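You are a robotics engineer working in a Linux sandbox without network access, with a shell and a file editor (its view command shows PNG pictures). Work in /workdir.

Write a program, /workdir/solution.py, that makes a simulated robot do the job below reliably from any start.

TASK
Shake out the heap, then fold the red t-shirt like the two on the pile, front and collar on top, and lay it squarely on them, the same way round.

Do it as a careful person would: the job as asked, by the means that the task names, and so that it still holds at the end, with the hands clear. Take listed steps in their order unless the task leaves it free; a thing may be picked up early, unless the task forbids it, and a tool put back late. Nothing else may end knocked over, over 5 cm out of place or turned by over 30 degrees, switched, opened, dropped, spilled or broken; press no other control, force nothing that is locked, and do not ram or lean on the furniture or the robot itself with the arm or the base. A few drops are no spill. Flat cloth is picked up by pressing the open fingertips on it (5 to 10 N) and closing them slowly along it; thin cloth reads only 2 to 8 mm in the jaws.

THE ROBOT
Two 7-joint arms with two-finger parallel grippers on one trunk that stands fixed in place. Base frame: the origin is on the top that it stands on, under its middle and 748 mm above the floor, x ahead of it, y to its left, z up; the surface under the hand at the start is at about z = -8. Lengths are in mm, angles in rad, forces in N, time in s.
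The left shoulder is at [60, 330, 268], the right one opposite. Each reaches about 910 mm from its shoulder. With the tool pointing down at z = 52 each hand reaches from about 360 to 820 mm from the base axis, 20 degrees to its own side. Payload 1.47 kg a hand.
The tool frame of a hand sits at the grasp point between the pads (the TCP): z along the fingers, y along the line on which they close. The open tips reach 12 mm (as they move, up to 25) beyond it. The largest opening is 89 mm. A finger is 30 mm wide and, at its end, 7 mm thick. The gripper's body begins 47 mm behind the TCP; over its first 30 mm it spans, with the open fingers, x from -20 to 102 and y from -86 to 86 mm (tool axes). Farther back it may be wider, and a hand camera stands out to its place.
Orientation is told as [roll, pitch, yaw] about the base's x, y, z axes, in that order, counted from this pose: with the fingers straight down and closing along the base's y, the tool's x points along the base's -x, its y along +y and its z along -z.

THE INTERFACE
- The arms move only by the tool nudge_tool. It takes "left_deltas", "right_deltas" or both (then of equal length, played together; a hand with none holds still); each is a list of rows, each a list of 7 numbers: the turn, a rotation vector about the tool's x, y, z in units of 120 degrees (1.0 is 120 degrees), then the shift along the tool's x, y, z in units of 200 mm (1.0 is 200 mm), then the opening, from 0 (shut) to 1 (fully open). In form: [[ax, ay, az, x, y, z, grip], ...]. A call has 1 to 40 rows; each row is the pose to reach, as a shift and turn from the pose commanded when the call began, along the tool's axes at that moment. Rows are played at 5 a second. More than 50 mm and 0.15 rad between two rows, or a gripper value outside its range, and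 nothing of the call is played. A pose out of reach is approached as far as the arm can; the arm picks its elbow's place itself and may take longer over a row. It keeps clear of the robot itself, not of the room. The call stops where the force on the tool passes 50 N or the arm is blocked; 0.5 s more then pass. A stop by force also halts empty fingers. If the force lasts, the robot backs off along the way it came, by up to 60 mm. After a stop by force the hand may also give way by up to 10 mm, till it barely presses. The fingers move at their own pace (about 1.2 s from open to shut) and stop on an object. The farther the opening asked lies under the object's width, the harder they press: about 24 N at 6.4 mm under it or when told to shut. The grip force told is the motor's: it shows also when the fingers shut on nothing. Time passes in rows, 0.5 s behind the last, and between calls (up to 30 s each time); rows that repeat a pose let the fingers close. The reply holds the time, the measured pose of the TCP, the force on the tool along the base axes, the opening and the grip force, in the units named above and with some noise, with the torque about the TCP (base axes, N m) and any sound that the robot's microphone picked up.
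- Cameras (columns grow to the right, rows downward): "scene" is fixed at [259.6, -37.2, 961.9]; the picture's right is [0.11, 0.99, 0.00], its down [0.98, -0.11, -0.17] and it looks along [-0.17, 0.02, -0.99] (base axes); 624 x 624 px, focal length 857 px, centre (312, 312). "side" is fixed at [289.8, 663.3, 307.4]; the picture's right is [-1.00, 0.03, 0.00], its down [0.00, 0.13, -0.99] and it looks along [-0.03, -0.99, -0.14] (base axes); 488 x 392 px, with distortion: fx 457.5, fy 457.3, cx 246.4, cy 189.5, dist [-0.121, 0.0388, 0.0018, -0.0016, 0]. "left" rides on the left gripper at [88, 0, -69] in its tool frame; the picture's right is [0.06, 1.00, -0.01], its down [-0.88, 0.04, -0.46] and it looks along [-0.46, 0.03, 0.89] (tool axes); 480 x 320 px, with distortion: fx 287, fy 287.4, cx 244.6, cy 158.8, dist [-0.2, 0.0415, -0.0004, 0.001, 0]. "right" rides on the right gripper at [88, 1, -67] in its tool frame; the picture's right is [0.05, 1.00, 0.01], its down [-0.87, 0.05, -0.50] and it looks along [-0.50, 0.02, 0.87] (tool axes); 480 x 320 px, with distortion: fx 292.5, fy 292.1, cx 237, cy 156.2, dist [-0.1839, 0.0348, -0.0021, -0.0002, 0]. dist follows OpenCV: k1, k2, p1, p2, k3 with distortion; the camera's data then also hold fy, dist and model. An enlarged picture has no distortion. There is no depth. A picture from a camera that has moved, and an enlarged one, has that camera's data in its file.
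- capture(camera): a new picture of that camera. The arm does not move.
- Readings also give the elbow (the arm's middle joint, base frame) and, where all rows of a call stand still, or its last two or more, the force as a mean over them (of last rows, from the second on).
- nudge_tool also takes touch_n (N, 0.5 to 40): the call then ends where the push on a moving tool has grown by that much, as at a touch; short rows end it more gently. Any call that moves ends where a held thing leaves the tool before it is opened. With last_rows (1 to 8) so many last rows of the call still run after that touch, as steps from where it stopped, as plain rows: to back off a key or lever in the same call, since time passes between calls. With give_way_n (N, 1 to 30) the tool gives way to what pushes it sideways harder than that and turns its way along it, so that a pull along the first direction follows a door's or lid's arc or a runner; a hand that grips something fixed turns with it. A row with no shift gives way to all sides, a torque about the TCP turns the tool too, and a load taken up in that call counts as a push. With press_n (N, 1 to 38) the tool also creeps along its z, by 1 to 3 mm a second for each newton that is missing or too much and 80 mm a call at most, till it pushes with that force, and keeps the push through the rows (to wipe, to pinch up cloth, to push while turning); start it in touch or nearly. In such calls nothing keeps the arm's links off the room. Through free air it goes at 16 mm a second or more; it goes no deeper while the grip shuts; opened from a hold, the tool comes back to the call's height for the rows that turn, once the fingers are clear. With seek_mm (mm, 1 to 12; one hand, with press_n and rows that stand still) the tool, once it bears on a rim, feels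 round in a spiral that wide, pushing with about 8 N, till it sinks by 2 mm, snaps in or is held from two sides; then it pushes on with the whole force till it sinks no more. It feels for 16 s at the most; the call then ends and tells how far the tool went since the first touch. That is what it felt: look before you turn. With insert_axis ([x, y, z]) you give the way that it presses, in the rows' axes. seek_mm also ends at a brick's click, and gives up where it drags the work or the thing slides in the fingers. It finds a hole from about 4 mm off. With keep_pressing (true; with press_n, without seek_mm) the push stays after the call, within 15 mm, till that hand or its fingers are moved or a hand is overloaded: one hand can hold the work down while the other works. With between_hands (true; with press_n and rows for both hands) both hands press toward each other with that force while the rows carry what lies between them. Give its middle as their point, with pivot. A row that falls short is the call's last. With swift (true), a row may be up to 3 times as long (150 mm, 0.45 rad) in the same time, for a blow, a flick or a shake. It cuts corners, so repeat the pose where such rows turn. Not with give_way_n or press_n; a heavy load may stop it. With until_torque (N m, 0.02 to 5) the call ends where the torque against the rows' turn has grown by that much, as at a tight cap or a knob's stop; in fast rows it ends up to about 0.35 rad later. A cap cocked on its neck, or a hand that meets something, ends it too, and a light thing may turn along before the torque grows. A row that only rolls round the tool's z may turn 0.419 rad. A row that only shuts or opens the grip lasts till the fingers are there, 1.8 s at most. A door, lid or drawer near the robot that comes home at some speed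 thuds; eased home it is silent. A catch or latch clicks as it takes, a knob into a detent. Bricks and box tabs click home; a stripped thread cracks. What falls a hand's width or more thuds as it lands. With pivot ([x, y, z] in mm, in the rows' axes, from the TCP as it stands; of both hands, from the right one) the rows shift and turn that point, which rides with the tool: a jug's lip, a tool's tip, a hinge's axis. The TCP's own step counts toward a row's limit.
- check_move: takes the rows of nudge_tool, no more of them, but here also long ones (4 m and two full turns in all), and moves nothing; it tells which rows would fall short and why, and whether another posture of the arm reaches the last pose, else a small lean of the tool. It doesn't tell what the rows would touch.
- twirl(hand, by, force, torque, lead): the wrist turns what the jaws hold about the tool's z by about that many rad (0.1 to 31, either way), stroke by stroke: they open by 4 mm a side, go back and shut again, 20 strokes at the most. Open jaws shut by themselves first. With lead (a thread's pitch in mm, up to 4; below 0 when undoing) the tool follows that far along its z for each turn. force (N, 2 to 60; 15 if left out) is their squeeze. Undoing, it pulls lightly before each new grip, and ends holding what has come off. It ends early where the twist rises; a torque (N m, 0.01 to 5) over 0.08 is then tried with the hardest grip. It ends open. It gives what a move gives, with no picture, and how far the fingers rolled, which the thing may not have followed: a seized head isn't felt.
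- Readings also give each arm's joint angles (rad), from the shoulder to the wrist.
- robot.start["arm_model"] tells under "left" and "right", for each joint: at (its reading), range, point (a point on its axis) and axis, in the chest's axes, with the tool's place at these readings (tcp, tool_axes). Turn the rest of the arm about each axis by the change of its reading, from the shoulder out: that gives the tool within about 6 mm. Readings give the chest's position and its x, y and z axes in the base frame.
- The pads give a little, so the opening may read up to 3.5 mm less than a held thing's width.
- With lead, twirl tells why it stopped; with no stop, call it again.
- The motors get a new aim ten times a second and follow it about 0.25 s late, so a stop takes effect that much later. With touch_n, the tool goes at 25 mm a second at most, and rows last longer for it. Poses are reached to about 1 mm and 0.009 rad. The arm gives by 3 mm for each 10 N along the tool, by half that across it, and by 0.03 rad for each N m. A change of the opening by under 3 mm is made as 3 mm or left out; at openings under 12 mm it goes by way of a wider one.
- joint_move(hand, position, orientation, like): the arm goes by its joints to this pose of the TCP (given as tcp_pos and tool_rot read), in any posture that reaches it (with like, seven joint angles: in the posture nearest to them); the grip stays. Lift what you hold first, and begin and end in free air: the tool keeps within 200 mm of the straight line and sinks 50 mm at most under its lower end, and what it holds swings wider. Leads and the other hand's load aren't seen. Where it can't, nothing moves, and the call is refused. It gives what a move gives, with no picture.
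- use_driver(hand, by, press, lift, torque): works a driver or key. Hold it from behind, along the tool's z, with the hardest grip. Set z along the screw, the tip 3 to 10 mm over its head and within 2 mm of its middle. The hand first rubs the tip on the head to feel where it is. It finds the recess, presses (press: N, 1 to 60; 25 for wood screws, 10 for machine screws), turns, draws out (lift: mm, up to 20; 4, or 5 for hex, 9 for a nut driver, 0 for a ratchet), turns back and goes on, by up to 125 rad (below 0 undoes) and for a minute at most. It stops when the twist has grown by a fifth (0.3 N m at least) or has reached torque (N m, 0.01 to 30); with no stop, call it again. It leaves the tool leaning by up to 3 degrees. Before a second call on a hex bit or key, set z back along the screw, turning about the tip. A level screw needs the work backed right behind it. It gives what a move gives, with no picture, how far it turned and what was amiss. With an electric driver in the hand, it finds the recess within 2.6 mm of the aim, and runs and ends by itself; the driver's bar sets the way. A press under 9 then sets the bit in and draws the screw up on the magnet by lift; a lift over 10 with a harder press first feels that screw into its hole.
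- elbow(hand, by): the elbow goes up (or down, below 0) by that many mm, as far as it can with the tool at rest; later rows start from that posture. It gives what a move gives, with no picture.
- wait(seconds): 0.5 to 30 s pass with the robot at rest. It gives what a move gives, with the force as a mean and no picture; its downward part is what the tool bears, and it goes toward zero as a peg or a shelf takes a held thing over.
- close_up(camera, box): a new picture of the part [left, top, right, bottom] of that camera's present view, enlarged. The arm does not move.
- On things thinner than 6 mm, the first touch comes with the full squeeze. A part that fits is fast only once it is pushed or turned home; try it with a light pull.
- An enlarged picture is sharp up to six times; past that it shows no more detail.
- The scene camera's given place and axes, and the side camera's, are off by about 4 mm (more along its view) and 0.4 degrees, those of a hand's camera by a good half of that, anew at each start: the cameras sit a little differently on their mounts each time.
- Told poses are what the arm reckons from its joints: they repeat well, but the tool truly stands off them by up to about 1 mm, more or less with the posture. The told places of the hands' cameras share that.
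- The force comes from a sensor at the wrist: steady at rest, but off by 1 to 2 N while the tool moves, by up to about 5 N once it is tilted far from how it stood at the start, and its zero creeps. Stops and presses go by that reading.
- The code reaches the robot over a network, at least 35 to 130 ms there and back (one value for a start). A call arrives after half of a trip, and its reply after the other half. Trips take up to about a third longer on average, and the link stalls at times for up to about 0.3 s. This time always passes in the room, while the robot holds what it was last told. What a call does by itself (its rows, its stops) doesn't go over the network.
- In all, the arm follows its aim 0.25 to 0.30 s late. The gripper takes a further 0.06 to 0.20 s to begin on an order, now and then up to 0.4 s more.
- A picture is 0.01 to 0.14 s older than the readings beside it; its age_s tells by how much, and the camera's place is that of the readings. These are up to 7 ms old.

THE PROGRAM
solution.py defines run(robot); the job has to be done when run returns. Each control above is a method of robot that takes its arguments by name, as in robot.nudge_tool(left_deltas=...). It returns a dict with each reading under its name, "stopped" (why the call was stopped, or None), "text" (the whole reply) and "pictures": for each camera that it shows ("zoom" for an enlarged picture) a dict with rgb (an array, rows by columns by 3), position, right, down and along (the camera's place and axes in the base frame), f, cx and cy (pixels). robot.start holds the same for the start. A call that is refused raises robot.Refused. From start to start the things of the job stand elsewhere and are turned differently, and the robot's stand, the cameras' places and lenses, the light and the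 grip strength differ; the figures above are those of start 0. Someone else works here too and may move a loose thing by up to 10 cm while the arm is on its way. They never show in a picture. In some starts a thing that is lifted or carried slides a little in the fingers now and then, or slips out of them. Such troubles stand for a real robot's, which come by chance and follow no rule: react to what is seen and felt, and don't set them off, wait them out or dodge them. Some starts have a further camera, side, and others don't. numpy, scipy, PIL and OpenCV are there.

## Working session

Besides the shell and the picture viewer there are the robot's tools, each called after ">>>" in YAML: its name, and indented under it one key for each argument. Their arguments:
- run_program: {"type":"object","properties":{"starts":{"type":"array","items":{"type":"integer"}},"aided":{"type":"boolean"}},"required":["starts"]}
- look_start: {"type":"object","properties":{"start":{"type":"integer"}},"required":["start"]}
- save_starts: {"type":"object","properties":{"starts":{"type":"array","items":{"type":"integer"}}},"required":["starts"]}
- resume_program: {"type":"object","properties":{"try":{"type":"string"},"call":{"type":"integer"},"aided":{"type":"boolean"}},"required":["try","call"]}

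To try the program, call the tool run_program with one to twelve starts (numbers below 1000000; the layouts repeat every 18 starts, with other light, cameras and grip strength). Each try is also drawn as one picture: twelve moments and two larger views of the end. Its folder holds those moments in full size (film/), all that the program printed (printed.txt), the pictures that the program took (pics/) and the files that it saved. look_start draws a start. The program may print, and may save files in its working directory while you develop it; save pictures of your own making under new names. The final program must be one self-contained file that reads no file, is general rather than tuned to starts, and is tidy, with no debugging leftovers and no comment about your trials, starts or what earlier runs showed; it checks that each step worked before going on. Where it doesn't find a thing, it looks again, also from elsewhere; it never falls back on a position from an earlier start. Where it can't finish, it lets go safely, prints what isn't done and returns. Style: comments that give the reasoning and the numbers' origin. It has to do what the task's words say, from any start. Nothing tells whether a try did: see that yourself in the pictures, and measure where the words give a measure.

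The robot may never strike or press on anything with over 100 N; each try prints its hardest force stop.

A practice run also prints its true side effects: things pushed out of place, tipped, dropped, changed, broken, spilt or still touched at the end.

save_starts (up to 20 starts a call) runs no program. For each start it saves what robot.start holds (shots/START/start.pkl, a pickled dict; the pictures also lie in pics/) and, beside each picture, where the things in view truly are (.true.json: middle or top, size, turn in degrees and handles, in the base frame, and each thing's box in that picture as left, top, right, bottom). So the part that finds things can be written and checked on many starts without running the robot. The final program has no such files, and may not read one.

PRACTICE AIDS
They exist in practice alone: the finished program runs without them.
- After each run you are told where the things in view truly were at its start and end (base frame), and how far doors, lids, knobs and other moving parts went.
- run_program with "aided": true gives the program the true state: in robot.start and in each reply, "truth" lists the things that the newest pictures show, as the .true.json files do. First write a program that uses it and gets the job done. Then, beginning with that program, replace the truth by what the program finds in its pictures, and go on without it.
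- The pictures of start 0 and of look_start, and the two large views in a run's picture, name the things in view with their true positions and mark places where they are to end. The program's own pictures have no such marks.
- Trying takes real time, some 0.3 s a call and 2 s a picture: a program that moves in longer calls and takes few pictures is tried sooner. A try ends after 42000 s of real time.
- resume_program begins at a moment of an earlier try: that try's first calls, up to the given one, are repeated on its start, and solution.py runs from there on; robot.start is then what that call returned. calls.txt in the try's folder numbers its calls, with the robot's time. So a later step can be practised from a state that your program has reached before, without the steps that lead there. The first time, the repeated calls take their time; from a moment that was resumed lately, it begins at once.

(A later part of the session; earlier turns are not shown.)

>>> run_program:
  starts: [720,724,726,727,728,729,730,731,734,747,748,749]

```text
start 720: the program ran to its end; ended at 411 s after 197 calls; force stops 0; side effects: none; picture: runs/040_start720/film.png
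truly, at the start (base frame, mm): red t-shirt middle [292.0, -71.0, 24.0], its own corners (two of the hem, then the upper outer ends) [[213.0, -69.0, -6.0], [286.0, -67.0, -6.0], [333.0, -174.0, -7.0], [244.0, 10.0, -7.0]], the middle of its top edge [374.0, -101.0, -3.0], 21% lying open; red banana plug middle [291.0, -321.0, -2.0], turned -57.0 degrees; red banana plug middle [386.0, -384.0, -2.0], turned -71.0 degrees; folded yellow t-shirt middle [295.0, 369.0, 22.0]; folded blue t-shirt middle [293.0, 377.0, 2.0]; red patch lead middle [261.0, -406.0, -5.0]; blue banana plug middle [309.0, -474.0, -2.0], turned -50.0 degrees
truly, at the end (base frame, mm): red t-shirt middle [279.0, 351.0, 34.0], its own corners (two of the hem, then the upper outer ends) [[299.0, 460.0, 35.0], [346.0, 417.0, 35.0], [330.0, 363.0, 35.0], [235.0, 360.0, 37.0]], the middle of its top edge [327.0, 448.0, 32.0], 25% lying open; folded yellow t-shirt middle [295.0, 368.0, 16.0]; folded blue t-shirt middle [293.0, 377.0, 0.0]; blue banana plug middle [309.0, -474.0, -2.0], turned -50.0 degrees; blue patch lead middle [271.0, -569.0, -5.0]; red patch lead middle [261.0, -406.0, -5.0]; red banana plug middle [386.0, -384.0, -2.0], turned -71.0 degrees; red banana plug middle [291.0, -321.0, -2.0], turned -57.0 degrees
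truly, parts that move: door bolt slides from 0 (shut) to 40 (open) mm: 0 at the start, 0 to 0 on the way, 0 at the end
Setback: an arm fell short.
edges [-7. 15.  4. -4.] size 171 [0. 9.] collar 8.0 turn -0.0 over 5 rough 6.5 True
The red shirt lies folded on the pile.

start 724: the program ran to its end; ended at 711 s after 345 calls; force stops 2, the hardest at 51 N; side effects: none; picture: runs/040_start724/film.png
truly, at the start (base frame, mm): red t-shirt middle [355.0, -35.0, 22.0], its own corners (two of the hem, then the upper outer ends) [[285.0, -72.0, -8.0], [347.0, -35.0, -8.0], [441.0, -104.0, -8.0], [272.0, 12.0, -8.0]], the middle of its top edge [440.0, -20.0, -4.0], 20% lying open; red banana plug middle [357.0, -442.0, -4.0], turned -24.0 degrees; red banana plug middle [334.0, -396.0, -4.0], turned -42.0 degrees; folded yellow t-shirt middle [354.0, 171.0, 20.0]; blue banana plug middle [382.0, -532.0, -4.0], turned -89.0 degrees; folded blue t-shirt middle [358.0, 178.0, 0.0]; blue banana plug middle [383.0, -590.0, -4.0], turned -89.0 degrees; red patch lead middle [275.0, -485.0, -7.0]; blue patch lead middle [284.0, -564.0, -7.0]; wiring chart middle [662.0, -724.0, 123.0], turned -89.0 degrees
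truly, at the end (base frame, mm): red t-shirt middle [210.0, -144.0, 10.0], its own corners (two of the hem, then the upper outer ends) [[159.0, -127.0, -8.0], [181.0, -192.0, -8.0], [178.0, -178.0, 4.0], [205.0, -125.0, 13.0]], the middle of its top edge [186.0, -138.0, -7.0], 18% lying open; folded yellow t-shirt middle [354.0, 171.0, 20.0]; folded blue t-shirt middle [358.0, 178.0, 0.0]; red banana plug middle [334.0, -396.0, -4.0], turned -42.0 degrees; red banana plug middle [357.0, -442.0, -4.0], turned -24.0 degrees; red patch lead middle [275.0, -485.0, -7.0]; blue banana plug middle [382.0, -532.0, -4.0], turned -89.0 degrees
Trying again: the pile has been moved.
Setback: a fold did not lie as it should.
Starting over: the shirt is not on the pile.
Trying again: something lies under a finger.
Trying again: something lies under a finger.
Trying again: something lies under a finger.
Trying again: something lies under a finger.
Trying again: stopped in row 1 (left hand): the arm was blocked (hand on the other arm); the commanded pose is now the measured one.
Trying again: stopped in row 2 (left hand): the arm was blocked (arm near the other arm); the commanded pose is now the measured one.
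Trying again: stopped in row 2 (left hand): the arm was blocked (arm near the other arm); the commanded pose is now the measured one.
Trying again: something lies under a finger.
Trying again: an arm fell short.
Trying again: the shirt has no two tips that can be taken.
Trying again: an arm fell short.
Trying again: stopped in row 2 (left hand): the force on the tool passed its limit at 50 N (the readings are from after the stop) (hand on the other arm); the commanded pose is now the measured one.
Trying again: stopped in row 1 (left hand): the arm was blocked (hand on the other arm); the commanded pose is now the measured one.
The job is not done: the shirt would not lie flat.

start 726: the program ran to its end; ended at 382 s after 189 calls; force stops 0; side effects: none; picture: runs/040_start726/film.png
truly, at the start (base frame, mm): red t-shirt middle [376.0, -197.0, 27.0], its own corners (two of the hem, then the upper outer ends) [[300.0, -175.0, -3.0], [371.0, -192.0, -3.0], [390.0, -307.0, -3.0], [349.0, -107.0, -3.0]], the middle of its top edge [447.0, -247.0, 1.0], 21% lying open; red banana plug middle [383.0, -487.0, 2.0], turned -104.0 degrees; red banana plug middle [397.0, -528.0, 1.0], turned -96.0 degrees; red patch lead middle [293.0, -496.0, -2.0]; folded yellow t-shirt middle [263.0, 139.0, 26.0]; folded blue t-shirt middle [269.0, 133.0, 6.0]; blue banana plug middle [274.0, -571.0, 1.0], turned -36.0 degrees; blue banana plug middle [366.0, -643.0, 2.0], turned -50.0 degrees
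truly, at the end (base frame, mm): red t-shirt middle [261.0, 154.0, 38.0], its own corners (two of the hem, then the upper outer ends) [[329.0, 52.0, 42.0], [238.0, 80.0, 31.0], [264.0, 131.0, 29.0], [233.0, 119.0, 40.0]], the middle of its top edge [245.0, 39.0, 38.0], 27% lying open; folded yellow t-shirt middle [263.0, 143.0, 19.0]; folded blue t-shirt middle [269.0, 134.0, 3.0]; red patch lead middle [293.0, -496.0, -2.0]; blue banana plug middle [274.0, -571.0, 1.0], turned -36.0 degrees; red banana plug middle [383.0, -487.0, 2.0], turned -104.0 degrees; red banana plug middle [397.0, -528.0, 1.0], turned -96.0 degrees; blue patch lead middle [253.0, -676.0, -2.0]; blue banana plug middle [366.0, -643.0, 2.0], turned -50.0 degrees
edges [8. 6. 3. 7.] size 181 [ 7. 11.] collar -26.0 turn 2.0 over 2 rough 6.2 True
The red shirt lies folded on the pile.

start 727: the program ran to its end; ended at 377 s after 181 calls; force stops 0; side effects: none; picture: runs/040_start727/film.png
truly, at the start (base frame, mm): red t-shirt middle [328.0, -42.0, 29.0], its own corners (two of the hem, then the upper outer ends) [[251.0, -61.0, -1.0], [321.0, -40.0, -1.0], [394.0, -131.0, -2.0], [260.0, 24.0, -2.0]], the middle of its top edge [415.0, -50.0, 2.0], 20% lying open; folded yellow t-shirt middle [294.0, 311.0, 27.0]; folded blue t-shirt middle [299.0, 318.0, 7.0]; red banana plug middle [389.0, -391.0, 3.0], turned -101.0 degrees; red banana plug middle [356.0, -409.0, 3.0], turned -77.0 degrees; red patch lead middle [277.0, -391.0, 0.0]; blue banana plug middle [405.0, -465.0, 3.0], turned -75.0 degrees; blue banana plug middle [413.0, -526.0, 3.0], turned -112.0 degrees; blue patch lead middle [315.0, -512.0, 0.0]
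truly, at the end (base frame, mm): red t-shirt middle [271.0, 306.0, 41.0], its own corners (two of the hem, then the upper outer ends) [[386.0, 342.0, 42.0], [364.0, 291.0, 39.0], [250.0, 215.0, 38.0], [282.0, 321.0, 29.0]], the middle of its top edge [381.0, 310.0, 37.0], 25% lying open; folded yellow t-shirt middle [292.0, 312.0, 21.0]; folded blue t-shirt middle [299.0, 318.0, 5.0]; blue patch lead middle [315.0, -512.0, 0.0]; red patch lead middle [277.0, -391.0, 0.0]; red banana plug middle [356.0, -409.0, 3.0], turned -77.0 degrees; red banana plug middle [389.0, -391.0, 3.0], turned -101.0 degrees
edges [-9. 11. -2.  3.] size 174 [1. 2.] collar -1.0 turn -0.0 over 6 rough 6.2 True
The red shirt lies folded on the pile.

start 728: the program ran to its end; ended at 587 s after 272 calls; force stops 0; side effects: none; picture: runs/040_start728/film.png
truly, at the start (base frame, mm): red t-shirt middle [196.0, 151.0, 24.0], its own corners (two of the hem, then the upper outer ends) [[275.0, 144.0, -6.0], [203.0, 147.0, -6.0], [161.0, 256.0, -7.0], [240.0, 67.0, -7.0]], the middle of its top edge [117.0, 185.0, -3.0], 21% lying open; red patch lead middle [234.0, 505.0, -5.0]; red banana plug middle [177.0, 461.0, -2.0], turned 87.0 degrees; blue patch lead middle [221.0, 651.0, -5.0]; blue banana plug middle [169.0, 585.0, -2.0], turned 115.0 degrees; red banana plug middle [115.0, 490.0, -2.0], turned 111.0 degrees; folded yellow t-shirt middle [286.0, -213.0, 22.0]; blue banana plug middle [115.0, 604.0, -2.0], turned 134.0 degrees; folded blue t-shirt middle [280.0, -219.0, 2.0]
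truly, at the end (base frame, mm): red t-shirt middle [289.0, -214.0, 36.0], its own corners (two of the hem, then the upper outer ends) [[226.0, -251.0, 31.0], [200.0, -167.0, 35.0], [282.0, -156.0, 38.0], [261.0, -239.0, 30.0]], the middle of its top edge [178.0, -164.0, 34.0], 28% lying open; folded yellow t-shirt middle [287.0, -214.0, 17.0]; folded blue t-shirt middle [280.0, -219.0, 0.0]; red patch lead middle [234.0, 505.0, -5.0]; red banana plug middle [177.0, 461.0, -2.0], turned 87.0 degrees; blue banana plug middle [169.0, 585.0, -2.0], turned 115.0 degrees; red banana plug middle [115.0, 490.0, -2.0], turned 111.0 degrees; blue patch lead middle [221.0, 651.0, -5.0]; blue banana plug middle [115.0, 604.0, -2.0], turned 134.0 degrees
Trying again: the shirt slipped out of the fingers.
Trying again: the arms cannot do that where the shirt lies.
edges [17. -6.  5.  3.] size 184 [ 9. 11.] collar -36.0 turn 2.0 over 4 rough 5.3 True
The red shirt lies folded on the pile.

start 729: the program ran to its end; ended at 391 s after 192 calls; force stops 0; side effects: none; picture: runs/040_start729/film.png
truly, at the start (base frame, mm): red t-shirt middle [286.0, 184.0, 29.0], its own corners (two of the hem, then the upper outer ends) [[365.0, 176.0, -1.0], [292.0, 180.0, -1.0], [253.0, 290.0, -2.0], [328.0, 100.0, -2.0]], the middle of its top edge [207.0, 220.0, 3.0], 21% lying open; red patch lead middle [288.0, 514.0, 0.0]; blue patch lead middle [329.0, 673.0, 0.0]; red banana plug middle [235.0, 588.0, 3.0], turned 56.0 degrees; red banana plug middle [167.0, 520.0, 3.0], turned 80.0 degrees; folded yellow t-shirt middle [177.0, -125.0, 27.0]; folded blue t-shirt middle [170.0, -120.0, 7.0]
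truly, at the end (base frame, mm): red t-shirt middle [176.0, -140.0, 40.0], its own corners (two of the hem, then the upper outer ends) [[88.0, -62.0, 41.0], [202.0, -47.0, 32.0], [224.0, -101.0, 49.0], [125.0, -109.0, 40.0]], the middle of its top edge [160.0, -21.0, 40.0], 25% lying open; folded yellow t-shirt middle [177.0, -127.0, 21.0]; folded blue t-shirt middle [170.0, -121.0, 5.0]; red patch lead middle [288.0, 514.0, 0.0]; red banana plug middle [167.0, 520.0, 3.0], turned 80.0 degrees; red banana plug middle [235.0, 588.0, 3.0], turned 56.0 degrees
edges [ 15.   7.   8. -13.] size 163 [-8. 21.] collar -22.0 turn 5.0 over 7 rough 9.0 True
The red shirt lies folded on the pile.

start 730: the program ran to its end; ended at 619 s after 265 calls; force stops 0; side effects: none; picture: runs/040_start730/film.png
truly, at the start (base frame, mm): red t-shirt middle [178.0, -176.0, 28.0], its own corners (two of the hem, then the upper outer ends) [[102.0, -198.0, -3.0], [171.0, -174.0, -3.0], [249.0, -261.0, -3.0], [107.0, -113.0, -3.0]], the middle of its top edge [265.0, -179.0, 1.0], 20% lying open; red banana plug middle [262.0, -413.0, 2.0], turned -72.0 degrees; blue banana plug middle [271.0, -560.0, 2.0], turned -40.0 degrees; red banana plug middle [194.0, -545.0, 2.0], turned -102.0 degrees; red patch lead middle [140.0, -463.0, -1.0]; blue banana plug middle [216.0, -597.0, 2.0], turned -20.0 degrees
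truly, at the end (base frame, mm): red t-shirt middle [141.0, 160.0, 39.0], its own corners (two of the hem, then the upper outer ends) [[253.0, 210.0, 44.0], [244.0, 144.0, 43.0], [197.0, 139.0, 36.0], [110.0, 224.0, 40.0]], the middle of its top edge [248.0, 161.0, 39.0], 25% lying open; folded yellow t-shirt middle [157.0, 162.0, 20.0]; folded blue t-shirt middle [162.0, 168.0, 4.0]; red banana plug middle [194.0, -545.0, 2.0], turned -103.0 degrees; blue banana plug middle [271.0, -560.0, 2.0], turned -40.0 degrees; red banana plug middle [262.0, -413.0, 2.0], turned -72.0 degrees; blue banana plug middle [216.0, -597.0, 2.0], turned -20.0 degrees; red patch lead middle [140.0, -463.0, -1.0]; blue patch lead middle [183.0, -646.0, -1.0]
truly, parts that move: door bolt slides from 0 (shut) to 40 (open) mm: 0 at the start, 0 to 0 on the way, 0 at the end
edges [-4.  9. -4.  5.] size 179 [ 3. -1.] collar 19.0 turn -3.0 over 3 rough 4.6 True
The red shirt lies folded on the pile.

start 731: the program ran to its end; ended at 374 s after 177 calls; force stops 0; side effects: none; picture: runs/040_start731/film.png
truly, at the start (base frame, mm): red t-shirt middle [363.0, -182.0, 27.0], its own corners (two of the hem, then the upper outer ends) [[285.0, -192.0, -3.0], [357.0, -179.0, -3.0], [419.0, -278.0, -3.0], [304.0, -109.0, -3.0]], the middle of its top edge [448.0, -200.0, 1.0], 20% lying open; blue banana plug middle [358.0, -558.0, 1.0], turned -80.0 degrees; red banana plug middle [322.0, -450.0, 1.0], turned -88.0 degrees; red banana plug middle [318.0, -507.0, 1.0], turned -82.0 degrees; blue banana plug middle [340.0, -622.0, 1.0], turned -87.0 degrees; folded yellow t-shirt middle [269.0, 92.0, 25.0]; folded blue t-shirt middle [275.0, 98.0,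 5.0]; red patch lead middle [222.0, -485.0, -2.0]; blue patch lead middle [251.0, -594.0, -2.0]; wiring chart middle [594.0, -816.0, 128.0], turned -92.0 degrees
truly, at the end (base frame, mm): red t-shirt middle [257.0, 97.0, 38.0], its own corners (two of the hem, then the upper outer ends) [[362.0, 139.0, 37.0], [352.0, 73.0, 38.0], [295.0, 59.0, 40.0], [273.0, 149.0, 38.0]], the middle of its top edge [365.0, 92.0, 37.0], 24% lying open; folded yellow t-shirt middle [268.0, 95.0, 20.0]; folded blue t-shirt middle [275.0, 101.0, 3.0]; red patch lead middle [222.0, -485.0, -2.0]; red banana plug middle [318.0, -507.0, 1.0], turned -82.0 degrees; red banana plug middle [322.0, -450.0, 1.0], turned -88.0 degrees; blue patch lead middle [251.0, -594.0, -2.0]; blue banana plug middle [358.0, -558.0, 1.0], turned -80.0 degrees; blue banana plug middle [340.0, -622.0, 1.0], turned -87.0 degrees
edges [-3.  2. -2. -3.] size 169 [-8.  5.] collar -12.0 turn -1.0 over 5 rough 5.0 True
The red shirt lies folded on the pile.

start 734: the program ran to its end; ended at 353 s after 171 calls; force stops 0; side effects: none; picture: runs/040_start734/film.png
truly, at the start (base frame, mm): red t-shirt middle [337.0, 6.0, 22.0], its own corners (two of the hem, then the upper outer ends) [[259.0, -6.0, -8.0], [330.0, 9.0, -8.0], [395.0, -89.0, -8.0], [276.0, 78.0, -8.0]], the middle of its top edge [423.0, -10.0, -4.0], 21% lying open; red banana plug middle [322.0, -315.0, -4.0], turned -82.0 degrees; folded yellow t-shirt middle [317.0, 232.0, 20.0]; folded blue t-shirt middle [317.0, 240.0, 0.0]; red banana plug middle [304.0, -403.0, -4.0], turned -90.0 degrees; red patch lead middle [215.0, -359.0, -7.0]; blue banana plug middle [284.0, -491.0, -4.0], turned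 -97.0 degrees; blue banana plug middle [277.0, -549.0, -4.0], turned -97.0 degrees; blue patch lead middle [182.0, -509.0, -7.0]
truly, at the end (base frame, mm): red t-shirt middle [309.0, 230.0, 32.0], its own corners (two of the hem, then the upper outer ends) [[354.0, 335.0, 34.0], [404.0, 273.0, 34.0], [350.0, 210.0, 34.0], [281.0, 281.0, 32.0]], the middle of its top edge [391.0, 290.0, 32.0], 25% lying open; folded yellow t-shirt middle [316.0, 232.0, 14.0]; blue banana plug middle [284.0, -491.0, -4.0], turned -97.0 degrees; blue banana plug middle [277.0, -549.0, -4.0], turned -97.0 degrees; folded blue t-shirt middle [317.0, 241.0, -2.0]; blue patch lead middle [182.0, -509.0, -7.0]; red banana plug middle [304.0, -403.0, -4.0], turned -90.0 degrees; red patch lead middle [215.0, -359.0, -7.0]
edges [ 0. -4.  7.  2.] size 174 [12. -3.] collar -12.0 turn 1.0 over 3 rough 8.9 True
The red shirt lies folded on the pile.

start 747: the program ran to its end; ended at 371 s after 195 calls; force stops 0; side effects: none; picture: runs/040_start747/film.png
truly, at the start (base frame, mm): red t-shirt middle [286.0, 184.0, 29.0], its own corners (two of the hem, then the upper outer ends) [[365.0, 176.0, -1.0], [292.0, 180.0, -1.0], [253.0, 290.0, -2.0], [328.0, 100.0, -2.0]], the middle of its top edge [207.0, 220.0, 3.0], 21% lying open; red patch lead middle [288.0, 514.0, 0.0]; folded yellow t-shirt middle [177.0, -125.0, 27.0]; folded blue t-shirt middle [170.0, -120.0, 7.0]; red banana plug middle [167.0, 520.0, 3.0], turned 80.0 degrees; red banana plug middle [235.0, 588.0, 3.0], turned 56.0 degrees; blue patch lead middle [329.0, 673.0, 0.0]; blue banana plug middle [247.0, 658.0, 3.0], turned 81.0 degrees
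truly, at the end (base frame, mm): red t-shirt middle [172.0, -139.0, 41.0], its own corners (two of the hem, then the upper outer ends) [[97.0, -62.0, 47.0], [186.0, -51.0, 35.0], [219.0, -105.0, 41.0], [120.0, -135.0, 41.0]], the middle of its top edge [147.0, -24.0, 40.0], 26% lying open; folded yellow t-shirt middle [178.0, -126.0, 22.0]; folded blue t-shirt middle [170.0, -120.0, 5.0]; red patch lead middle [288.0, 514.0, 0.0]; red banana plug middle [167.0, 520.0, 3.0], turned 80.0 degrees; red banana plug middle [235.0, 588.0, 3.0], turned 56.0 degrees; blue banana plug middle [247.0, 658.0, 3.0], turned 81.0 degrees; blue banana plug middle [218.0, 677.0, 3.0], turned 94.0 degrees; blue patch lead middle [329.0, 673.0, 0.0]
edges [13.  3. 11. -3.] size 177 [ 6. 13.] collar -12.0 turn 3.0 over 10 rough 10.0 True
The red shirt lies folded on the pile.

start 748: the program ran to its end; ended at 34 s after 18 calls; force stops 0; side effects: none; picture: runs/040_start748/film.png
truly, at the start (base frame, mm): red t-shirt middle [178.0, -176.0, 28.0], its own corners (two of the hem, then the upper outer ends) [[102.0, -198.0, -3.0], [171.0, -174.0, -3.0], [249.0, -261.0, -3.0], [107.0, -113.0, -3.0]], the middle of its top edge [265.0, -179.0, 1.0], 20% lying open; blue banana plug middle [271.0, -560.0, 2.0], turned -40.0 degrees; red banana plug middle [262.0, -413.0, 2.0], turned -72.0 degrees; blue banana plug middle [216.0, -597.0, 2.0], turned -20.0 degrees; red banana plug middle [194.0, -545.0, 2.0], turned -102.0 degrees; wiring chart middle [560.0, -751.0, 129.0], turned -83.0 degrees; blue patch lead middle [183.0, -646.0, -1.0]; red patch lead middle [140.0, -463.0, -1.0]; folded yellow t-shirt middle [156.0, 158.0, 26.0]; folded blue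 t-shirt middle [161.0, 165.0, 6.0]
truly, at the end (base frame, mm): red t-shirt middle [178.0, -176.0, 28.0], its own corners (two of the hem, then the upper outer ends) [[102.0, -198.0, -3.0], [171.0, -174.0, -3.0], [249.0, -261.0, -3.0], [107.0, -113.0, -3.0]], the middle of its top edge [265.0, -179.0, 1.0], 20% lying open
The job is not done: the heap and the pile were not both found.

start 749: the program ran to its end; ended at 557 s after 241 calls; force stops 0; side effects: none; picture: runs/040_start749/film.png
truly, at the start (base frame, mm): red t-shirt middle [363.0, -182.0, 27.0], its own corners (two of the hem, then the upper outer ends) [[285.0, -192.0, -3.0], [357.0, -179.0, -3.0], [419.0, -278.0, -3.0], [304.0, -109.0, -3.0]], the middle of its top edge [448.0, -200.0, 1.0], 20% lying open; red banana plug middle [322.0, -450.0, 1.0], turned -88.0 degrees; blue banana plug middle [358.0, -558.0, 1.0], turned -80.0 degrees; red banana plug middle [318.0, -507.0, 1.0], turned -82.0 degrees; blue banana plug middle [340.0, -622.0, 1.0], turned -87.0 degrees; folded yellow t-shirt middle [269.0, 92.0, 25.0]; red patch lead middle [222.0, -485.0, -2.0]; blue patch lead middle [251.0, -594.0, -2.0]; folded blue t-shirt middle [275.0, 98.0, 5.0]; wiring chart middle [594.0, -816.0, 128.0], turned -92.0 degrees
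truly, at the end (base frame, mm): red t-shirt middle [264.0, 105.0, 38.0], its own corners (two of the hem, then the upper outer ends) [[361.0, 153.0, 38.0], [352.0, 67.0, 32.0], [292.0, 103.0, 32.0], [295.0, 129.0, 38.0]], the middle of its top edge [348.0, 91.0, 34.0], 25% lying open; folded yellow t-shirt middle [269.0, 93.0, 19.0]; folded blue t-shirt middle [275.0, 98.0, 3.0]; red patch lead middle [222.0, -485.0, -2.0]; red banana plug middle [318.0, -507.0, 1.0], turned -82.0 degrees; red banana plug middle [322.0, -450.0, 1.0], turned -88.0 degrees; blue patch lead middle [251.0, -594.0, -2.0]; blue banana plug middle [358.0, -558.0, 1.0], turned -80.0 degrees; blue banana plug middle [340.0, -622.0, 1.0], turned -87.0 degrees
Trying again: the arms cannot do that where the shirt lies.
edges [  1.   6.   9. -11.] size 171 [-3.  5.] collar 14.0 turn 2.0 over 4 rough 7.4 True
The red shirt lies folded on the pile.
```

```bash
cd /workdir && wc -l src/*.py && ls runs | tail -14
```

```text
    89 src/a_head.py
   455 src/b_see.py
   476 src/c_arm.py
   504 src/d_plan.py
   743 src/e_job.py
    15 src/z_dev.py
  2282 total
039_start712
039_start713
040_start720
040_start724
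040_start726
040_start727
040_start728
040_start729
040_start730
040_start731
040_start734
040_start747
040_start748
040_start749
```

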